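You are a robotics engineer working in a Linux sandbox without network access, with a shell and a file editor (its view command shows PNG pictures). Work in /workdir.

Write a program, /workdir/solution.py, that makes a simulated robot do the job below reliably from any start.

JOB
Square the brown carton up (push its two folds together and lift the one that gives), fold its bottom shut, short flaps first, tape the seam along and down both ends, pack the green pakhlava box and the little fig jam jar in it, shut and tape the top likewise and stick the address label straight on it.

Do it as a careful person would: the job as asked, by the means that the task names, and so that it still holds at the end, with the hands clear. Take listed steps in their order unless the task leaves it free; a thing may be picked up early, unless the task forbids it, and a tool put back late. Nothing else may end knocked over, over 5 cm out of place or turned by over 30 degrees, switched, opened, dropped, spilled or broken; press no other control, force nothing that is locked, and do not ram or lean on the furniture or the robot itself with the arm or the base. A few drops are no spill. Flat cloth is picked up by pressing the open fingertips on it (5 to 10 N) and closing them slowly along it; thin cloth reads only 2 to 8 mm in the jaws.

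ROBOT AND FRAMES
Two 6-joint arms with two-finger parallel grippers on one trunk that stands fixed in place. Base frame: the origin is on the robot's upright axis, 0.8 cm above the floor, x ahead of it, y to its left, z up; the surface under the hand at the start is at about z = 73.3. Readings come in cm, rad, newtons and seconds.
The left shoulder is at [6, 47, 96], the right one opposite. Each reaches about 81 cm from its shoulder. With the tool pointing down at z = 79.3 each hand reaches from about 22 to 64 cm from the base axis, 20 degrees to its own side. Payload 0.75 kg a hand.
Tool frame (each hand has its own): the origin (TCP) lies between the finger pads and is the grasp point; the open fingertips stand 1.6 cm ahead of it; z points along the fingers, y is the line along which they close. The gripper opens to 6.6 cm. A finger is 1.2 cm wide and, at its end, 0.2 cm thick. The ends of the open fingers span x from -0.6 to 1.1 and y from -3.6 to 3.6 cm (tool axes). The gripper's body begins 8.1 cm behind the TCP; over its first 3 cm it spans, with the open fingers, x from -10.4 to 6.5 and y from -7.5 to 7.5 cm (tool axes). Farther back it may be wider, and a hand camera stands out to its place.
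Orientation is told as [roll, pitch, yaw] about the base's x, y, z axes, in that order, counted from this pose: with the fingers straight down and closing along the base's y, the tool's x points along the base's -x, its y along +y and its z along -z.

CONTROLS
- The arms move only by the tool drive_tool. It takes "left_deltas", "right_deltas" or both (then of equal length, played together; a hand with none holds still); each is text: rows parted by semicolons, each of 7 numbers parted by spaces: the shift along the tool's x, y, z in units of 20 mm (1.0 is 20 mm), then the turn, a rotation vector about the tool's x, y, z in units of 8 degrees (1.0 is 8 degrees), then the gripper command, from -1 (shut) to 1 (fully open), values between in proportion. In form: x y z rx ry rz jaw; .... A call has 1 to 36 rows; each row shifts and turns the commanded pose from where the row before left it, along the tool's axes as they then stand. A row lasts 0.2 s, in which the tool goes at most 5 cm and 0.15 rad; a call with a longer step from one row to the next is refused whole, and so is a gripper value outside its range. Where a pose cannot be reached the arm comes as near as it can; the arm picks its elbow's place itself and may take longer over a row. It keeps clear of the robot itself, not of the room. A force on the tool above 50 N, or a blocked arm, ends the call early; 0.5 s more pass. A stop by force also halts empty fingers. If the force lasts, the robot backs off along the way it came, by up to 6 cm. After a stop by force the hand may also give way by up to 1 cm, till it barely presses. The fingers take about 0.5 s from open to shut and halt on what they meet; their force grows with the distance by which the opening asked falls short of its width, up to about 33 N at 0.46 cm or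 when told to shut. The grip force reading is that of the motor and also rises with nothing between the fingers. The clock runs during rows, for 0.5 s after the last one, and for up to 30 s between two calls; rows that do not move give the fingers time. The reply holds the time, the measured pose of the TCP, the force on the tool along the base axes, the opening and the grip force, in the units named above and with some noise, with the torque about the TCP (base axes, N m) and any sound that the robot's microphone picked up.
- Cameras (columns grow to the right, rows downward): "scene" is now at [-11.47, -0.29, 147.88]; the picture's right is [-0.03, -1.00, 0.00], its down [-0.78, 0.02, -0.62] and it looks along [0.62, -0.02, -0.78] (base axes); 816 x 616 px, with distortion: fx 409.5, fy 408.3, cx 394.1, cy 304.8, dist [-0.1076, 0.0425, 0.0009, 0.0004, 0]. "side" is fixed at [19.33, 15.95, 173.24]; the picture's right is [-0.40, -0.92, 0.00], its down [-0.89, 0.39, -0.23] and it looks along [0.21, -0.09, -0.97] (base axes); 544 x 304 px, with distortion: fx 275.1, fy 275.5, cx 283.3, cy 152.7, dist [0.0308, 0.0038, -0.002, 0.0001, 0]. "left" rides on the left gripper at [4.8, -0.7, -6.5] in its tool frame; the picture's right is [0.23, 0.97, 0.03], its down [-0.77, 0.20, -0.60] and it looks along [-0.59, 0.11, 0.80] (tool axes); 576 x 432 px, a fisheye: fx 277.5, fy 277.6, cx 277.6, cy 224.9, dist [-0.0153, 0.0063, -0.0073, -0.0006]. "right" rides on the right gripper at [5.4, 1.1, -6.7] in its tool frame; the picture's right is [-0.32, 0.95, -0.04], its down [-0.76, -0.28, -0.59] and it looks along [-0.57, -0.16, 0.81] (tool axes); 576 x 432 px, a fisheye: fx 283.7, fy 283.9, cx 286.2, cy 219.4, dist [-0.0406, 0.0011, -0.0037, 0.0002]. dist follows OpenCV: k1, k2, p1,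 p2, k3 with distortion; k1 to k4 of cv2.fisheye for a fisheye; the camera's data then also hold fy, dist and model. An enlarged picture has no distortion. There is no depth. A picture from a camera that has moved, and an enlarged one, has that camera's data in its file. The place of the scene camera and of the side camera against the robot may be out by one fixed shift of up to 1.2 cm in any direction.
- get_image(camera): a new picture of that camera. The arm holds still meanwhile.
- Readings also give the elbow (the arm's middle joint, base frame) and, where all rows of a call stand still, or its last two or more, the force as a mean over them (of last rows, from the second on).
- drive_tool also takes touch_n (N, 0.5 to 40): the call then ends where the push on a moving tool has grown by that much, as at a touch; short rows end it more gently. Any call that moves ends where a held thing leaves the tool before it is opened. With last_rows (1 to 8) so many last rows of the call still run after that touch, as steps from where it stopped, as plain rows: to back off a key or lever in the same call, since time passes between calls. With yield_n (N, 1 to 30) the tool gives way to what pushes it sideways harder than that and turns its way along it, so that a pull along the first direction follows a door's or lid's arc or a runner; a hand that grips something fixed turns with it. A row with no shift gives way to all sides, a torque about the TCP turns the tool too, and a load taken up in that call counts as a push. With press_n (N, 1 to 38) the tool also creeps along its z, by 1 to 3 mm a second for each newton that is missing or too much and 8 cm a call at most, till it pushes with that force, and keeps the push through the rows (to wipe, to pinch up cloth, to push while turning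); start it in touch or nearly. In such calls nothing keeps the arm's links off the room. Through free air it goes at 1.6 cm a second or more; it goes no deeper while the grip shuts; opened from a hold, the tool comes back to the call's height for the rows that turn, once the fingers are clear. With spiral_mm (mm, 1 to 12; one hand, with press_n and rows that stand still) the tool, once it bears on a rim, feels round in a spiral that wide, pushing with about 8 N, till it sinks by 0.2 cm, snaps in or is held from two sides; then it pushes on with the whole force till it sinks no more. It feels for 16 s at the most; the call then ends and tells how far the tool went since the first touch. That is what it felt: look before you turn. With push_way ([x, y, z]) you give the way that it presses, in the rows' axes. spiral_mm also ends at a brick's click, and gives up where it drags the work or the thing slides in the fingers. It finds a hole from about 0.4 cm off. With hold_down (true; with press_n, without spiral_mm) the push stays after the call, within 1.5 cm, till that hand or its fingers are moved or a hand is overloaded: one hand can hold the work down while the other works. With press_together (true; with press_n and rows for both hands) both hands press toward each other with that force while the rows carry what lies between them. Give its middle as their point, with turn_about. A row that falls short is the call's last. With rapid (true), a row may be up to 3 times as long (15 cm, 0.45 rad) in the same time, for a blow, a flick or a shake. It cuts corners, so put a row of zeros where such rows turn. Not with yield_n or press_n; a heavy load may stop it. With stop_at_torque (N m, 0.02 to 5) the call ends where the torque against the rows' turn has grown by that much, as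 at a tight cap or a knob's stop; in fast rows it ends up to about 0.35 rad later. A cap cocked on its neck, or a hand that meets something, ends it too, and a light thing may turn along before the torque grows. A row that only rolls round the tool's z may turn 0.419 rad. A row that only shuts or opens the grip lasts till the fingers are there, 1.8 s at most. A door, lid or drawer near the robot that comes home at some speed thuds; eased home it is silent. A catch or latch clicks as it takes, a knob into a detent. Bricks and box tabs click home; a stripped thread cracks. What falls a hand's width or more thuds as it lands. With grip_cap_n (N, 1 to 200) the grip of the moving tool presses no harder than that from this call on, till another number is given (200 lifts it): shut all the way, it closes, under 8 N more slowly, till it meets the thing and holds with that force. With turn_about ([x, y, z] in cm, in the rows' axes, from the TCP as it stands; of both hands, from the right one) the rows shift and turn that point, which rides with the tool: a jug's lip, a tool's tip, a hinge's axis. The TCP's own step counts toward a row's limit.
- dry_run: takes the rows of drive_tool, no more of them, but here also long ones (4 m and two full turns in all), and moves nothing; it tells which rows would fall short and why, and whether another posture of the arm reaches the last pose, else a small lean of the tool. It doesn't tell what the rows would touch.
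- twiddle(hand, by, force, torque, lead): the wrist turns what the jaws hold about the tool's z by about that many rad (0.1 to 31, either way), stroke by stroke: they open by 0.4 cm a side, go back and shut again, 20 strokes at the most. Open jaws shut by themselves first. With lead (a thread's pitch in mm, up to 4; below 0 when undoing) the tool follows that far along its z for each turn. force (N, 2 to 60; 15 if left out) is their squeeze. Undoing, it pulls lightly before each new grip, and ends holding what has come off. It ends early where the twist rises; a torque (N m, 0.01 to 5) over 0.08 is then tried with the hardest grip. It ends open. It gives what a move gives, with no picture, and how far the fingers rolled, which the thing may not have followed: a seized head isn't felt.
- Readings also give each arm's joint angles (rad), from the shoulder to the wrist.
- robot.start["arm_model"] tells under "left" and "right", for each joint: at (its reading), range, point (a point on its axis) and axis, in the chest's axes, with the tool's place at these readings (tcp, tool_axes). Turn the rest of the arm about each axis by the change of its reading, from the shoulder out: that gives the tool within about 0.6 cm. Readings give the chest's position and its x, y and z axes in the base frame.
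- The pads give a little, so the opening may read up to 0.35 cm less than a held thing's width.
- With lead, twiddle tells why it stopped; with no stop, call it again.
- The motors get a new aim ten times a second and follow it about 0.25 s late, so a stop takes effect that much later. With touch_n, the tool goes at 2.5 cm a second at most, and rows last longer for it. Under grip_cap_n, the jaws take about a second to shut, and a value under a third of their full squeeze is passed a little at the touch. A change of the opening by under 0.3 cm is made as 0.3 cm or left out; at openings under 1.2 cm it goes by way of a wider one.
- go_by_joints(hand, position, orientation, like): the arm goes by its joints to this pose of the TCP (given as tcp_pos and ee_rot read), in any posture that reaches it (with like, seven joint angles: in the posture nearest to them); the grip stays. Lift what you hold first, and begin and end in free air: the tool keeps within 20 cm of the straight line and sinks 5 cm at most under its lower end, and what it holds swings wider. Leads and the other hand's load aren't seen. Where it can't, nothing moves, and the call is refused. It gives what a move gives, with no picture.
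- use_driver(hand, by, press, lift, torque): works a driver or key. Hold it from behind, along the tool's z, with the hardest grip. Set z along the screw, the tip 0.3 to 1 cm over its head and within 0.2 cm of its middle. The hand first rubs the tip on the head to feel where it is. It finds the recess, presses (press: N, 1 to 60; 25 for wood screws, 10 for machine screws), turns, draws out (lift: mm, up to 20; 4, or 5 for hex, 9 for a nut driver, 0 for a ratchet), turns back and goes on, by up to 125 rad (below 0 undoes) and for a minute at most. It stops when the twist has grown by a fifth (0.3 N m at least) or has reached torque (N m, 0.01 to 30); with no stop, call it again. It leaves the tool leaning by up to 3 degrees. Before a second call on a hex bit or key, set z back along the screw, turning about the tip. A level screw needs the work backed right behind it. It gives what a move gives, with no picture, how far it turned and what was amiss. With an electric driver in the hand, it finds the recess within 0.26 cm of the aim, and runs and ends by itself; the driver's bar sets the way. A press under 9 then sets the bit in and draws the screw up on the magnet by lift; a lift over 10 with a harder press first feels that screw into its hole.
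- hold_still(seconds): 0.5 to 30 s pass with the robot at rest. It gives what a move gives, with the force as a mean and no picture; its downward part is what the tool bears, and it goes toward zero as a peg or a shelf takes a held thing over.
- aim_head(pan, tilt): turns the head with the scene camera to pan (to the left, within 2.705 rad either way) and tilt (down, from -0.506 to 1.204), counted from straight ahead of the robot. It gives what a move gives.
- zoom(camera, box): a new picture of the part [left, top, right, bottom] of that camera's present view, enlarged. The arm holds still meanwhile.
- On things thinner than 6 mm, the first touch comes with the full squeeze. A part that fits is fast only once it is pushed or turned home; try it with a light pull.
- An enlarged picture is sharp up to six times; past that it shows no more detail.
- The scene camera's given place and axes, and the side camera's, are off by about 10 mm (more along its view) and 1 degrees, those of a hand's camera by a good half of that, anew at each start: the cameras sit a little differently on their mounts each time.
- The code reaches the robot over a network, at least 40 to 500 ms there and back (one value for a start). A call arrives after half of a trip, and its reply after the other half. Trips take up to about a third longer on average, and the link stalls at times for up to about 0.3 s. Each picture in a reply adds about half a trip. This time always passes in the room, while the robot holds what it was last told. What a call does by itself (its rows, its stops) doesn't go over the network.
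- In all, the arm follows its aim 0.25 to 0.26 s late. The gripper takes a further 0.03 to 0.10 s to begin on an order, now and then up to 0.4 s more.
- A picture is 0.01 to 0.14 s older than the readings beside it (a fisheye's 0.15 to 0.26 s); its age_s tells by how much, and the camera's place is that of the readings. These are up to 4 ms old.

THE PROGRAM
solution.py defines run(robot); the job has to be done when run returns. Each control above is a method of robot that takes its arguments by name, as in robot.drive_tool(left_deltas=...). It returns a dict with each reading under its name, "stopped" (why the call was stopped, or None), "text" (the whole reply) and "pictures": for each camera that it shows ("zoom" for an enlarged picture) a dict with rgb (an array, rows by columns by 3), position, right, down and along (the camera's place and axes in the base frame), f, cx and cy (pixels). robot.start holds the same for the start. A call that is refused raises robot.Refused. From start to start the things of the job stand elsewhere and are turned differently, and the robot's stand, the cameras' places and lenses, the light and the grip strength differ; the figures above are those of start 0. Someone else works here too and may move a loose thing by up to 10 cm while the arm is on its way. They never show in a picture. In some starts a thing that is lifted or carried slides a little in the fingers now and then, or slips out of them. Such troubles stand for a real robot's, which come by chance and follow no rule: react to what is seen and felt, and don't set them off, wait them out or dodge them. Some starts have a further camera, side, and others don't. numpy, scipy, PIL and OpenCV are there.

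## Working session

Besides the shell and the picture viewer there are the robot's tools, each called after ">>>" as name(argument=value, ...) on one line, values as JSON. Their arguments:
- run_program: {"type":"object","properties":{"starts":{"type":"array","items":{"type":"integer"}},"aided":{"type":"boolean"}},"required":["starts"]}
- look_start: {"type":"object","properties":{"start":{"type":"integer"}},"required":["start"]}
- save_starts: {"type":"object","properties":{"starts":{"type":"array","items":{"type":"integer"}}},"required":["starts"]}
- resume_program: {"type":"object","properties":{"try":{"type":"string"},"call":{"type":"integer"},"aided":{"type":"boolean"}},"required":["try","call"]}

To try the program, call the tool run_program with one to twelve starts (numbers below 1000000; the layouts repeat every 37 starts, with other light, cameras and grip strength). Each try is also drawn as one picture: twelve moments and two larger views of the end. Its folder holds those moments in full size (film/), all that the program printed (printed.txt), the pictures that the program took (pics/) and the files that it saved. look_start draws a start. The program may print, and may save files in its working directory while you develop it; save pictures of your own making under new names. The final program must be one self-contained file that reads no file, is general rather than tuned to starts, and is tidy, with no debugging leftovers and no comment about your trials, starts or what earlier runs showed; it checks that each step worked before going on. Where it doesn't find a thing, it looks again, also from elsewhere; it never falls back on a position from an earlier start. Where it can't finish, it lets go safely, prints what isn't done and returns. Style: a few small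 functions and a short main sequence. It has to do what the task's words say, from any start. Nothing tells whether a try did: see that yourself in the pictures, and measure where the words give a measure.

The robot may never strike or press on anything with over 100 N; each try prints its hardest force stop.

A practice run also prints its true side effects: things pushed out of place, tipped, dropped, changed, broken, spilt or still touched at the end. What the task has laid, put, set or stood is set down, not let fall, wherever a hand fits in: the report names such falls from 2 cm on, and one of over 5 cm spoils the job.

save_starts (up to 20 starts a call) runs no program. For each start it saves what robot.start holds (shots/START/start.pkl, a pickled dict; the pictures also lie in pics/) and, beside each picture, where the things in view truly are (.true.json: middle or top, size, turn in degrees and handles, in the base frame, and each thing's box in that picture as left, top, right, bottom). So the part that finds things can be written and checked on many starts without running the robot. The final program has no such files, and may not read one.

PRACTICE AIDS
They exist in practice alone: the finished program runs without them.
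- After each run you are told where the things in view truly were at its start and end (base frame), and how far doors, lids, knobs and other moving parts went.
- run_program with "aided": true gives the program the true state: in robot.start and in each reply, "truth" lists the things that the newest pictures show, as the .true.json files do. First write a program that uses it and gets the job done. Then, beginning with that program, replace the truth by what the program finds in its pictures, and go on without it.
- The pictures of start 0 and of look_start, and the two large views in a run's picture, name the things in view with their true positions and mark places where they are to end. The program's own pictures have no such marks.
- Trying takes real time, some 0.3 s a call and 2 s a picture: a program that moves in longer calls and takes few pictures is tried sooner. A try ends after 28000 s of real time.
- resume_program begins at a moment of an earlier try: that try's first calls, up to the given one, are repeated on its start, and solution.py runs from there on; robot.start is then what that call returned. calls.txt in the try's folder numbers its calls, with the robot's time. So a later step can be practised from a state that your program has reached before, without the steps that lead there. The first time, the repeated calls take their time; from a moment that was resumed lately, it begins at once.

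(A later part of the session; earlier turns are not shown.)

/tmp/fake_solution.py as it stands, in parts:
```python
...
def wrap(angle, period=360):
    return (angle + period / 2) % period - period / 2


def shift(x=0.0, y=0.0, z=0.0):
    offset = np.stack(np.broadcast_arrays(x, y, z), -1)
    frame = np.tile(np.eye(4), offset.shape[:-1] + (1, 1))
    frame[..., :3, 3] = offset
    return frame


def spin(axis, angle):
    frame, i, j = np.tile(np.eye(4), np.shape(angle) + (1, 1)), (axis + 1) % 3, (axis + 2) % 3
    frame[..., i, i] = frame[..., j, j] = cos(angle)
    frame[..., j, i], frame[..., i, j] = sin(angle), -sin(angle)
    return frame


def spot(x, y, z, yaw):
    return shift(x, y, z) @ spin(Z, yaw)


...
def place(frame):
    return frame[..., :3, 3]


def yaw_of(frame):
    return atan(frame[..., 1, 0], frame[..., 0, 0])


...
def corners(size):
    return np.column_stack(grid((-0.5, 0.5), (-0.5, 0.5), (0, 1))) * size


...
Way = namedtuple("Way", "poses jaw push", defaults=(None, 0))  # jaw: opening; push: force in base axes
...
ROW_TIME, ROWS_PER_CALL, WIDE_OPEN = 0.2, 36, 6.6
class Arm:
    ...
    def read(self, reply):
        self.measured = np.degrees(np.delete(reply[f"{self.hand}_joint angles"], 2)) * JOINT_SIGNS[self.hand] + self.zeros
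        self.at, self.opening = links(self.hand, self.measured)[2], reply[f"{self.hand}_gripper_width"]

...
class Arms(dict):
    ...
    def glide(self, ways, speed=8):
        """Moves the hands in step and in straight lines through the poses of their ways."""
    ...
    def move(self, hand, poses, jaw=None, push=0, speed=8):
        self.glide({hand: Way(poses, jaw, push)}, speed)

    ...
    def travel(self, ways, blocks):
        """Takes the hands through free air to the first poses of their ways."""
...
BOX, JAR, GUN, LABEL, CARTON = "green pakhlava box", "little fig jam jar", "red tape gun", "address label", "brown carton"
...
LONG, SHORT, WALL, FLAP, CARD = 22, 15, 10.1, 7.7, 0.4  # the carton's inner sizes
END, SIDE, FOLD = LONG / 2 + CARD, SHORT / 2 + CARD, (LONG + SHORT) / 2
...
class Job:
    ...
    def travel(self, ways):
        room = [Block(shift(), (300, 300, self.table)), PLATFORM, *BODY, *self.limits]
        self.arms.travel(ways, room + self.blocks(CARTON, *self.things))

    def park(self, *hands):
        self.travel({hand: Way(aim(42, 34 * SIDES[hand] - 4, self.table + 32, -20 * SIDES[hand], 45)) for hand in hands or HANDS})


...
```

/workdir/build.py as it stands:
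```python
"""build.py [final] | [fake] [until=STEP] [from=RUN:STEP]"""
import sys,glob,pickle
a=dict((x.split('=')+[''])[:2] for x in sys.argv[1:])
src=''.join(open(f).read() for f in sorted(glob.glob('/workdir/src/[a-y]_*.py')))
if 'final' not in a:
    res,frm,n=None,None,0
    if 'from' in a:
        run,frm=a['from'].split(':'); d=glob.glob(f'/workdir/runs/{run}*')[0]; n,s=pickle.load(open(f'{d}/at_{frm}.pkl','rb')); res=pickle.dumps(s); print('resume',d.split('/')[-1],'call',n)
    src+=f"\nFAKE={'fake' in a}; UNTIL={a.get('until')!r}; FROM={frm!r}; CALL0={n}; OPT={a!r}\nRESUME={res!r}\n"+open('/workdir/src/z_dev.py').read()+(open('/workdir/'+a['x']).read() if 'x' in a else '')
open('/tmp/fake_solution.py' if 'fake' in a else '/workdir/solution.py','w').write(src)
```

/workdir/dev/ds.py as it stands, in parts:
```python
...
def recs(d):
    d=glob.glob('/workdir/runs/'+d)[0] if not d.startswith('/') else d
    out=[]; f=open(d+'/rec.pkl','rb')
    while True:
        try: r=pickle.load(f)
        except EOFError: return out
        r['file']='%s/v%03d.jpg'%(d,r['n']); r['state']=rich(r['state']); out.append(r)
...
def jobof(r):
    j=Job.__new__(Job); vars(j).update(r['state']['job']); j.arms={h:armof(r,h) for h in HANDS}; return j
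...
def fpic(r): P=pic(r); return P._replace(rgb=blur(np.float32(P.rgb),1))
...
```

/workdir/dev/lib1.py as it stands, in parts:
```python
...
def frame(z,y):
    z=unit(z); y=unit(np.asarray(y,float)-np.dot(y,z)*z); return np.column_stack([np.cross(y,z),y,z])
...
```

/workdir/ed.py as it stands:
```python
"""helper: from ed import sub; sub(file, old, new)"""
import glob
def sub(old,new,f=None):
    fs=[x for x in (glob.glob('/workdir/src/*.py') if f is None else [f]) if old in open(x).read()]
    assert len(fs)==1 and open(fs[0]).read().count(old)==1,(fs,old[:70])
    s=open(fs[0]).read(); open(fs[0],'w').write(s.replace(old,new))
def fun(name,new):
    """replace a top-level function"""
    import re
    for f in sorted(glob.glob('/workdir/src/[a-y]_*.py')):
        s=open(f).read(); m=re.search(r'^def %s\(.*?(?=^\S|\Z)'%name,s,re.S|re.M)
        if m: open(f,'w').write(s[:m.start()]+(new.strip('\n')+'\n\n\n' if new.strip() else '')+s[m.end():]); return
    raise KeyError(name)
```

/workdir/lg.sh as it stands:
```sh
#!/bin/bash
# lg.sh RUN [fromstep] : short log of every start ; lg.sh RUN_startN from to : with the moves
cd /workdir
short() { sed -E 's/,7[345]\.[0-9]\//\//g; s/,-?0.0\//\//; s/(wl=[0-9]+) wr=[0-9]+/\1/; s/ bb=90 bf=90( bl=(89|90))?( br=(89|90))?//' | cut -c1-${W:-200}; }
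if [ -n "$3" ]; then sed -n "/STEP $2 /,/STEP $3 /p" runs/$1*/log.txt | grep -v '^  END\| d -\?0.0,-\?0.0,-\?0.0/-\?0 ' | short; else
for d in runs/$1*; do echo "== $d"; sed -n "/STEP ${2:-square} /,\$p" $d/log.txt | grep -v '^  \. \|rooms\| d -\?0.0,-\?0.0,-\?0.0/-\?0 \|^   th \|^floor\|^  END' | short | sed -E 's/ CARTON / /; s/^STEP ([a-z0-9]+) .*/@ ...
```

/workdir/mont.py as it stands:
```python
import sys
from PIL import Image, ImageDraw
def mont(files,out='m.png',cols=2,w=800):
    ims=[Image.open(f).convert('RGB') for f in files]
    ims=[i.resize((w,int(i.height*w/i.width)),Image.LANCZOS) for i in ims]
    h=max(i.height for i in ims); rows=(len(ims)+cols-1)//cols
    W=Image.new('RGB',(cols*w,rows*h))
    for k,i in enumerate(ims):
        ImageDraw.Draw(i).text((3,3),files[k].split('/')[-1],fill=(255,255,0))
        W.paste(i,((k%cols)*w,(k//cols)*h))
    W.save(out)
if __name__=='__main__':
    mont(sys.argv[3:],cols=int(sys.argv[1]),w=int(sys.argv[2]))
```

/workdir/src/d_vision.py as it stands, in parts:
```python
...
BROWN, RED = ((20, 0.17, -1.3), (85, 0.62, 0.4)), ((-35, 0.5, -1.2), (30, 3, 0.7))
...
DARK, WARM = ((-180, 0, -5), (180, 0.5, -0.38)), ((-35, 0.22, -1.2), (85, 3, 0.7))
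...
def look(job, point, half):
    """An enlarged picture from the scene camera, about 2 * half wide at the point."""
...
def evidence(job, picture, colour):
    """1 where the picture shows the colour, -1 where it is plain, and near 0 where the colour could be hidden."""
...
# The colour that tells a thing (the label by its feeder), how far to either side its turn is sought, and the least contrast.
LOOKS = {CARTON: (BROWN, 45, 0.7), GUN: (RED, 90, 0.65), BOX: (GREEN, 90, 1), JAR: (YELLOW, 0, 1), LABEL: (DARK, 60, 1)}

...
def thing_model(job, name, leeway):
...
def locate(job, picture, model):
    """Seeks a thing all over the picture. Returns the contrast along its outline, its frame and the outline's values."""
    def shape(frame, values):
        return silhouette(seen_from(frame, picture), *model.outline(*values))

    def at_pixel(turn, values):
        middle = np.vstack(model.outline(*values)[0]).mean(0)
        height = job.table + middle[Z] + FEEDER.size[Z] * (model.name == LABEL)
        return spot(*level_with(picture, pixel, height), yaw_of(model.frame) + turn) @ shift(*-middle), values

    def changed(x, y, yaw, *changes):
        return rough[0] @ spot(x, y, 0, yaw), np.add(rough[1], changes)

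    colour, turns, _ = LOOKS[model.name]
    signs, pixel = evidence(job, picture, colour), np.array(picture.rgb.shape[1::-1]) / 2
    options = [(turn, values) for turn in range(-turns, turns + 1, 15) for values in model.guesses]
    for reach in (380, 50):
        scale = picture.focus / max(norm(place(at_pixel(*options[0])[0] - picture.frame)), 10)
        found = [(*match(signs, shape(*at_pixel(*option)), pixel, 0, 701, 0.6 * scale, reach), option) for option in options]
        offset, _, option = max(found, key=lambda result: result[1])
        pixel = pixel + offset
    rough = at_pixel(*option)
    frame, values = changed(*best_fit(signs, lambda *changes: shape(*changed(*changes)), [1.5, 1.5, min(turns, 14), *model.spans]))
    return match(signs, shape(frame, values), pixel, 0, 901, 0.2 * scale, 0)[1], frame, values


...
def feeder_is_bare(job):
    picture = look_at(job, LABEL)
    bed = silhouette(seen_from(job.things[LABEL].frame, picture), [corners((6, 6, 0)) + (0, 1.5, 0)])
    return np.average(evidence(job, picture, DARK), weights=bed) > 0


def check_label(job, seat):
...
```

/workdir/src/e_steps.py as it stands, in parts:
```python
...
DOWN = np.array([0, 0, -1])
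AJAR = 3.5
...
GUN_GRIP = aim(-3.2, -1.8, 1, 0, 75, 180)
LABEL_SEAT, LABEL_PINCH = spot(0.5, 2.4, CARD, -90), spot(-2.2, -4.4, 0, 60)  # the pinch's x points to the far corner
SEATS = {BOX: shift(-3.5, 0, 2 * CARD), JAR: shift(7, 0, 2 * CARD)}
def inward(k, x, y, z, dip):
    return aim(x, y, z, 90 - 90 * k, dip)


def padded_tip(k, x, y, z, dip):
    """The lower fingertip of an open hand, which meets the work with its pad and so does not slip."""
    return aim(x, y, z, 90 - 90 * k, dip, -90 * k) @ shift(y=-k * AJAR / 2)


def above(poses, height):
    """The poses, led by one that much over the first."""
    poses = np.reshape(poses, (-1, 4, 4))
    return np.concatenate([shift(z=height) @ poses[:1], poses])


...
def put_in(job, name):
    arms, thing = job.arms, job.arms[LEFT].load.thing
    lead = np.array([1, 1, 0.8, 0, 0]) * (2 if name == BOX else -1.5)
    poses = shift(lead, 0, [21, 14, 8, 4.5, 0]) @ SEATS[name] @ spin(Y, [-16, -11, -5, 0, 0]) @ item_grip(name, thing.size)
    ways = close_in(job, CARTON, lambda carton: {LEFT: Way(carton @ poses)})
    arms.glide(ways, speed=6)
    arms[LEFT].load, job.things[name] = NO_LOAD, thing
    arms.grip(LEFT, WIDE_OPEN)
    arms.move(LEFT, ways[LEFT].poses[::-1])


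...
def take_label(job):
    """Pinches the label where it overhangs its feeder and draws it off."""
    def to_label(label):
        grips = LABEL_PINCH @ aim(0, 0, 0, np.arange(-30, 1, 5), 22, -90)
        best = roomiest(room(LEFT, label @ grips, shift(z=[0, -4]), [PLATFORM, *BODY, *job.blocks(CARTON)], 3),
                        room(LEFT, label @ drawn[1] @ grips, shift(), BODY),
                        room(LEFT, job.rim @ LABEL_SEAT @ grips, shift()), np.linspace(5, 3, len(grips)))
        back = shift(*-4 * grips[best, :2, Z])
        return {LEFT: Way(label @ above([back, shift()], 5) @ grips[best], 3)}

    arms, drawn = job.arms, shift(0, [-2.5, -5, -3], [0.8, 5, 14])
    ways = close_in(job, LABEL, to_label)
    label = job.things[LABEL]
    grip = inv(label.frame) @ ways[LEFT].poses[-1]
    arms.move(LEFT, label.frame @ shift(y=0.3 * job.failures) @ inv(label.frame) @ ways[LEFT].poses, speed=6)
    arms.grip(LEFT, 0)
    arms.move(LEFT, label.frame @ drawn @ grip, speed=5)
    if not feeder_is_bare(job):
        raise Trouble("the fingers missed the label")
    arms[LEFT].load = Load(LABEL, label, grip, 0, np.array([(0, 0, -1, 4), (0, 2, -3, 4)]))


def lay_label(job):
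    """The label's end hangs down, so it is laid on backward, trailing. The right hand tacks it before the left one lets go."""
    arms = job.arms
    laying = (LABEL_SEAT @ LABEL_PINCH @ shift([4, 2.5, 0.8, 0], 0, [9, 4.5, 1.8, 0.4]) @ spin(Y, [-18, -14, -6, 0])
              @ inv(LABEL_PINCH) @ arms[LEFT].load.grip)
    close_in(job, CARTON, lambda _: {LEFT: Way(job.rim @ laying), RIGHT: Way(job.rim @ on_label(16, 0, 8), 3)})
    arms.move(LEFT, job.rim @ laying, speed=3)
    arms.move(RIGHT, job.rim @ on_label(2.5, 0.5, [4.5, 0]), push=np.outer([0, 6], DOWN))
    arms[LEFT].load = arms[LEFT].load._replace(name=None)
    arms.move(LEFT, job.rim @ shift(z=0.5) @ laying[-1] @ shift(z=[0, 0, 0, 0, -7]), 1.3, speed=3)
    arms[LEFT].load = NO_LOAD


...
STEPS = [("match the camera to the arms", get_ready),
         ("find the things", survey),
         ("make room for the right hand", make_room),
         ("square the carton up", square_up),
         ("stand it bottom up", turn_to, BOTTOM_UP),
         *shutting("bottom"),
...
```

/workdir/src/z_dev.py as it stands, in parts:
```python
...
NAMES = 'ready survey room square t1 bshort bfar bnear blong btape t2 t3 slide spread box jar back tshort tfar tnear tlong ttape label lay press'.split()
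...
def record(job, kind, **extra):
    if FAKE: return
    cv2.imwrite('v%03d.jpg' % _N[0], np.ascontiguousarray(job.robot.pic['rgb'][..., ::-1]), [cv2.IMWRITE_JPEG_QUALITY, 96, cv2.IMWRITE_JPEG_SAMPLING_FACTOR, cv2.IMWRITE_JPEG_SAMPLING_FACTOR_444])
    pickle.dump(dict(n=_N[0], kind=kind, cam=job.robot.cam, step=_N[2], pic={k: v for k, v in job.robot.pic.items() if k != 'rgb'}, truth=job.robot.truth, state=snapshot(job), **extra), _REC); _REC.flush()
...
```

```bash
cd /workdir && W=150 ./lg.sh 090_start6 label xx | grep -v 'travel\|^      '; ls runs/090_start6/v*.jpg | xargs -n1 basename | tr '\n' ' '
```

```text
STEP label 351 t=909
  rooms to_label 5 10.6,8.1,4.8,3.3
  . 355 take_label:1401 l e=-0.3,-0.2,-0.3 r0 F=-5,2,5 w3.1
  . 356 grip:424 l e=-0.0,-0.2,0.3 r1 F=-12,5,14 w0.2
  . 357 take_label:1403 l e=-0.2,-0.2,-0.4 r0 F=0,0,-7 w0.0
  BARE 358 True
STEP lay 358 t=924
  364 SEE carton s q1.32 42.8,-13.6/-54 d -0.0,0.1/-1 v 90 err -0.2,0.7/1.6 tb=90 tf=90 tl=90 tr=90 wl=89
  . 365 lay_label:1415 l e=-0.0,-0.3,0.3 r1 F=6,-6,-3 w0.0
  . 367 lay_label:1416 r e=-0.2,0.1,0.0 r0 F=-2,-4,18 w3.0
  . 369 lay_label:1418 l e=-0.2,-0.2,-0.3 r0 F=8,-8,-5 w1.3
STEP press 370 t=950
  . 371 rise:973 l e=-0.1,-0.1,-0.3 r0 F=9,-6,-4 w1.3 r e=0.1,0.1,-0.3 r0 F=1,1,-5 w3.0
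  373 SEE carton s q1.41 42.8,-13.2/-53 d -0.4,0.2/1 v 90 err -0.1,0.6/1.9 tb=90 tf=90 tl=90 tr=90 wl=89
  . 376 press_label:1427 r e=0.0,-0.1,-0.2 r0 F=10,5,-2 w3.0
  . 377 press_label:1427 r e=-0.2,0.1,-0.1 r1 F=3,2,-4 w3.0
  379 SEE carton s q1.41 42.8,-13.2/-53 d -0.1,0.0/-0 v 90 err -0.1,0.7/1.7 tb=90 tf=90 tl=90 tr=90 wl=89
  LABEL 0.2,0.7,-1.8 0.93
STEP x 380 t=978
  rooms best_roll 1 5.9,3.0
  rooms best_roll 1 -0.1,3.0
  . 384 tumble:1137 l e=-0.1,-0.2,-0.0 r0 F=-3,5,5 w0.0 r e=-0.1,-0.0,0.0 r0 F=-9,-1,4 w0.0
  . 385 tumble:1138 l e=-0.2,-0.1,-0.1 r0 F=-13,19,8 w0.0 r e=-0.2,0.1,-0.2 r0 F=18,-9,-9 w0.0
  . 386 tumble:1141 l e=0.2,-0.2,0.7 r1 F=-13,20,9 w0.0 r e=-0.2,-0.3,0.2 r1 F=6,-12,5 w0.0
  . 387 tumble:1142 l e=-0.6,-0.7,0.9 r2 F=-11,16,10 w0.0 r e=-0.0,-0.3,0.2 r0 F=-5,-11,6 w0.0
  . 388 tumble:1143 l e=-0.1,-0.3,-0.2 r0 F=4,-6,-9 w0.0 r e=-0.1,0.0,-0.1 r0 F=11,0,-6 w0.0
DONE 390 t=1007
v352.jpg v354.jpg v358.jpg v359.jpg v361.jpg v363.jpg v364.jpg v366.jpg v368.jpg v370.jpg v373.jpg v375.jpg v379.jpg v381.jpg v383.jpg v390.jpg v391.jpg 
```

```bash
cd /workdir/runs/090_start6 && python3 ../../mont.py 4 350 v358.jpg v364.jpg v366.jpg v368.jpg v370.jpg v373.jpg v379.jpg v390.jpg; ls m.png ../../m.png -la
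```

```text
-rw-r--r-- 1 agent agent 661343 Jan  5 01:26 ../../m.png
-rw-r--r-- 1 agent agent 991562 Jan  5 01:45 m.png
```

View /workdir/m.png

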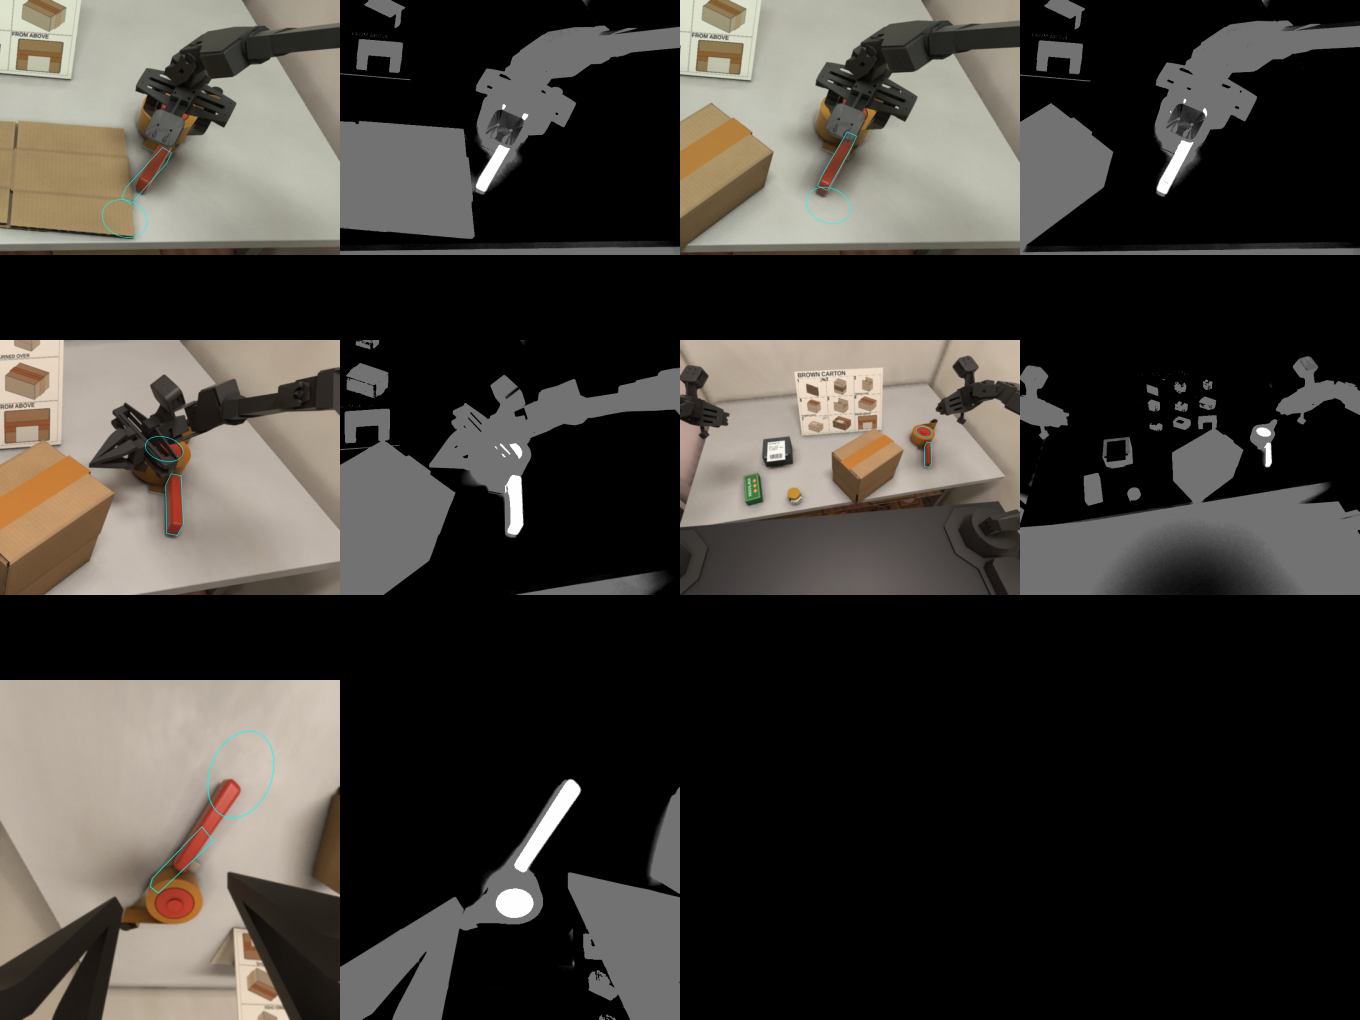

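View /workdir/runs/090_start6/m.png

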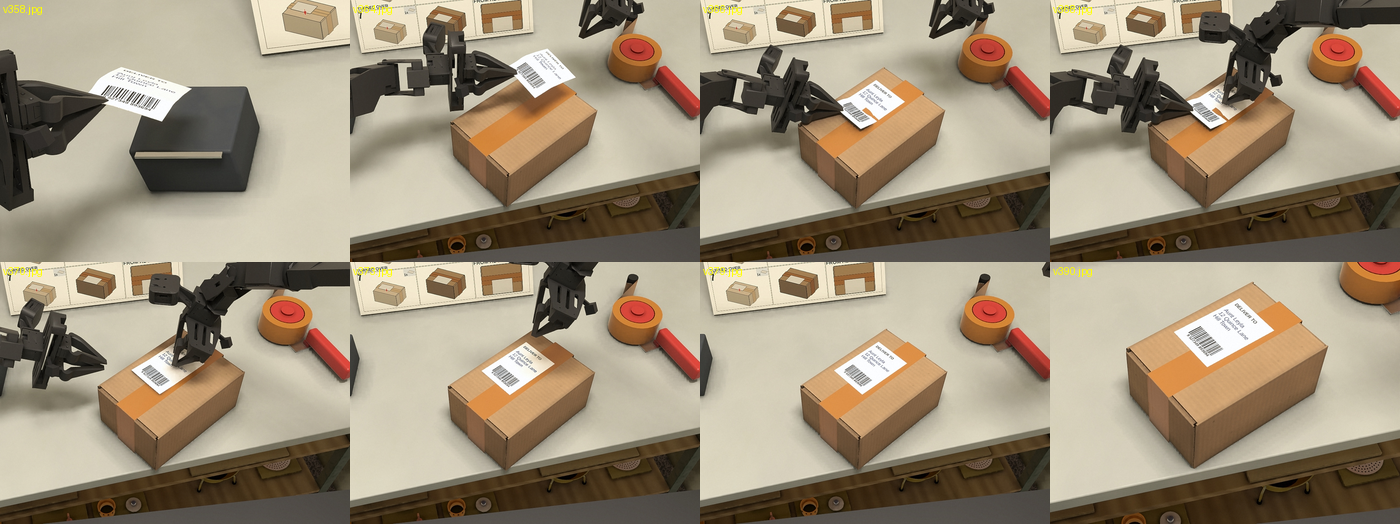

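```bash
cd /workdir && cat > /tmp/e.py <<'EOF'
from ed import *
sub("GUN: (RED, 90, 0.65)","GUN: (RED, 180, 0.68)")
sub("key=lambda result: result[1])\n        pixel","key=lambda result: result[1] - abs(result[2][0]) / 1500)\n        pixel")
sub("[corners((6, 6, 0)) + (0, 1.5, 0)])\n    return np.average(evidence(job, picture, DARK), weights=bed) > 0","[corners((6, 2, 0)) - (0, 0.8, 0)])\n    return np.average(evidence(job, picture, DARK), weights=bed) > -0.4")
sub("shift(0, [-2.5, -5, -3], [0.8, 5, 14])","shift(0, [-2.5, -5, -2], [0.8, 5, 15])")
sub("spot(0.5, 2.4, CARD, -90)","spot(0, 2.4, CARD, -90)")
EOF
PYTHONPATH=. python3 /tmp/e.py; cat > /tmp/l.py <<'EOF'
exec(open('/workdir/dev/ds.py').read())
for d in sorted(glob.glob('/workdir/runs/08[4-8]_*')+glob.glob('/workdir/runs/076_*')):
    first=True
    for r in recs(d):
        if r['kind']==GUN and 'frame' in r and (r['result'][0]<0.62 and r['cam']=='scene' or r['step']=='survey' and first):
            first=False; j=jobof(r); P=fpic(r)._replace(frame=r['frame']); t=r['truth'].get(GUN); out=[]
            for y0 in ([0,180] if r['step']=='survey' else [0]):
                m=thing_model(j,GUN,0); q,f,v=locate(j,P,m._replace(frame=m.frame@spin(Z,y0))); out.append('%.2f/%.0f'%(q,wrap(yaw_of(f)-(t['yaw'] if t else yaw_of(r['result'][1])))))
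            print(d[-11:],r['step'],*out,end='; ')
EOF
python3 /tmp/l.py
cat > dev/x3.py <<'EOF'

def _x(job):
    arms = job.arms; rim = job.rim
    stop = rim @ inward(1, -END - np.array([3, 0.2]), 2, [5, -3], 46); drag = rim @ padded_tip(-1, [4, 4, 4, -1, -1], 4.5, [5, 0.3, 0.3, 0.3, 5], 60)
    job.travel({LEFT: Way(stop, WIDE_OPEN), RIGHT: Way(drag, AJAR)})
    arms.move(LEFT, stop)
    arms.move(RIGHT, drag[:4], push=np.outer([0, 0, 6, 6], DOWN), speed=3)
    look(job, place(job.work_spot), 25); record(job, 'side')
    arms.move(RIGHT, drag[4]); arms.move(LEFT, stop[0])
    job.park(); check_label(job, LABEL_SEAT)
STEPS.append(('x', _x)); NAMES.append('x')
EOF
python3 build.py from=088_start6:label x=dev/x3.py
```

```text
076_start12 survey 1.27/-0 1.29/-0; /076_start3 survey 1.23/0 1.23/0; /076_start5 survey 1.21/0 1.22/0; /076_start8 survey 1.27/1 1.28/1; 087_start11 survey 1.15/0 1.15/0; 087_start11 room 0.60/-0; 087_start11 ttape 0.64/-1; 087_start11 ttape 0.61/-0; 087_start11 ttape 0.64/-0; 087_start14 survey 1.17/1 1.17/1; 087_start14 ttape 0.33/1; 087_start15 survey 1.22/0 1.23/0; 087_start16 survey 1.18/-0 1.18/-0; 087_start18 survey 1.25/1 1.25/1; /088_start0 survey 1.22/-1 1.22/-1; /088_start1 survey 1.12/0 1.13/0; 088_start17 survey 1.27/1 1.28/1; 088_start17 ttape 0.57/2; 088_start19 survey 1.22/0 1.23/0; /088_start6 survey 1.09/0 1.10/0; /088_start9 survey 1.21/2 1.22/2; resume 088_start6 call 350
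```

>>> resume_program(try="088_start6", call=350, aided=true)

```text
start 6: the program ran to its end; ended at 999 s after 35 calls; force stops 0; side effects: none; picture: runs/091_start6/film.png
truly, at the start (base frame, cm): brown carton middle [49.3, -5.6, 73.4], turned -79.0 degrees; green pakhlava box middle [35.5, 30.1, 74.9], turned 38.0 degrees; brown carton inside top [44.9, -6.4, 81.1], turned -79.0 degrees; little fig jam jar middle [38.2, 18.6, 75.6], turned -108.0 degrees; address label middle [54.5, 25.2, 80.8], turned -97.0 degrees; brown carton left bottom flap middle [40.3, -3.8, 74.1], turned to 0.0 degrees (shut 90.0, open 0.0); brown carton front bottom flap middle [40.6, -7.3, 73.4], turned to 0.0 degrees (shut 90.0, open 0.0); label feeder middle [57.1, 24.9, 77.0], turned -97.0 degrees; brown carton back bottom flap middle [43.5, -22.0, 74.3], turned to 0.0 degrees (shut 90.0, open 0.0); brown carton left wall middle [48.7, -2.1, 74.1], turned to 2.0 degrees (shut 90.0, open 0.0); brown carton back wall middle [52.2, -20.3, 74.3], turned to 178.0 degrees (shut 90.0, open 0.0); brown carton left top flap middle [57.0, -0.5, 74.1], turned to 0.0 degrees (shut 90.0, open 0.0); brown carton front top flap middle [58.0, -3.9, 73.4], turned to 0.0 degrees (shut 90.0, open 0.0)
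truly, at the end (base frame, cm): brown carton middle [49.1, -9.2, 78.5], turned -55.0 degrees; brown carton inside top [42.8, -13.7, 74.0], turned -55.0 degrees; address label middle [45.2, -12.9, 83.7], turned -143.0 degrees; brown carton right top flap middle [47.1, -19.7, 83.2], turned to 90.0 degrees (shut 90.0, open 0.0); brown carton back top flap middle [39.6, -15.9, 83.5], turned to 90.2 degrees (shut 90.0, open 0.0); label feeder middle [57.1, 24.9, 77.0], turned -97.0 degrees; brown carton right wall middle [49.3, -22.8, 78.5], turned to 89.9 degrees (shut 90.0, open 0.0); brown carton back wall middle [36.5, -18.1, 78.5], turned to 90.1 degrees (shut 90.0, open 0.0); brown carton front top flap middle [46.0, -11.4, 83.5], turned to 90.3 degrees (shut 90.0, open 0.0); red tape gun middle [60.2, -45.3, 76.1], turned 16.0 degrees; brown carton left top flap middle [38.5, -7.6, 83.2], turned to 90.0 degrees (shut 90.0, open 0.0); brown carton front bottom flap middle [46.0, -11.4, 73.4], turned to 90.0 degrees (shut 90.0, open 0.0); brown carton left wall middle [36.3, -4.5, 78.5], turned to 89.9 degrees (shut 90.0, open 0.0)
truly, parts that move: brown carton left bottom flap turns from 90 (shut) to 0 (open) degrees: 0 at the start, 0 to 0 on the way, 0 at the end; brown carton front bottom flap turns from 90 (shut) to 0 (open) degrees: 0 at the start, 0 to 90 on the way, 90 at the end; brown carton back bottom flap turns from 90 (shut) to 0 (open) degrees: 0 at the start, 0 to 90 on the way, 90 at the end; brown carton left wall turns from 90 (shut) to 0 (open) degrees: 2 at the start, 2 to 89.9 on the way, 89.9 at the end; brown carton back wall turns from 90 (shut) to 0 (open) degrees: 178 at the start, 90.1 to 178 on the way, 90.1 at the end; brown carton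 left top flap turns from 90 (shut) to 0 (open) degrees: 0 at the start, 0 to 90 on the way, 90 at the end; brown carton front top flap turns from 90 (shut) to 0 (open) degrees: 0 at the start, 0 to 90.3 on the way, 90.3 at the end; brown carton right wall turns from 90 (shut) to 0 (open) degrees: 89.9 at the start, 89.9 to 89.9 on the way, 89.9 at the end
```

```bash
cd /workdir && W=150 ./lg.sh 091_start6 press xx | grep -v 'travel\|^      '
```

```text
STEP press 365 t=950
  . 366 rise:973 l e=-0.1,-0.2,-0.2 r0 F=8,-7,-4 w1.3 r e=-0.1,0.2,-0.3 r0 F=1,1,-5 w3.0
  368 SEE carton s q1.41 42.8,-13.3/-54 d -0.3,0.3/0 v 90 err -0.1,0.7/1.5 bf=90 tb=90 tf=90 tl=90 tr=90 wl=89
  . 371 press_label:1427 r e=0.1,-0.0,-0.1 r0 F=10,5,-2 w3.0
  . 372 press_label:1427 r e=-0.1,0.1,-0.1 r0 F=1,1,-5 w3.0
  374 SEE carton s q1.39 42.7,-13.3/-53 d -0.0,-0.1/0 v 90 err -0.2,0.7/1.6 bf=90 tb=90 tf=90 tl=90 tr=90 wl=89
  LABEL 0.2,0.6,0.7 0.94
STEP x 375 t=978
  . 377 _x:1649 l e=-0.1,-0.0,-0.2 r1 F=-2,7,5 w6.6
  . 378 _x:1650 r e=1.4,-1.4,0.2 r2 F=12,2,6 w3.6
  . 380 _x:1652 r e=-0.0,0.1,-0.1 r0 F=1,1,-5 w3.6
  . 381 _x:1652 l e=-0.0,-0.3,-0.3 r0 F=5,-9,-5 w6.6
  383 SEE carton s q1.39 42.6,-13.0/-53 d -0.3,0.1/0 v 90 err -0.2,0.6/2.0 bf=90 tb=90 tf=90 tl=90 tr=90 wl=89
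  LABEL 0.2,0.5,1.0 0.94
DONE 384 t=996
```

```bash
cd /workdir && cat > /tmp/e.py <<'EOF'
from ed import *
sub("    arms[LEFT].load = arms[LEFT].load._replace(name=None)\n","")
sub("""        return {LEFT: Way(label @ above([back, shift()], 5) @ grips[best], 3)}""","""        return {LEFT: Way(label @ shift(y=0.3 * job.failures) @ above([back, shift()], 5) @ grips[best], 3)}""")
sub("    arms.move(LEFT, label.frame @ shift(y=0.3 * job.failures) @ inv(label.frame) @ ways[LEFT].poses, speed=6)\n","    arms.glide(ways, speed=6)\n")
EOF
PYTHONPATH=. python3 /tmp/e.py; python3 build.py
```

```text
(no output)
```

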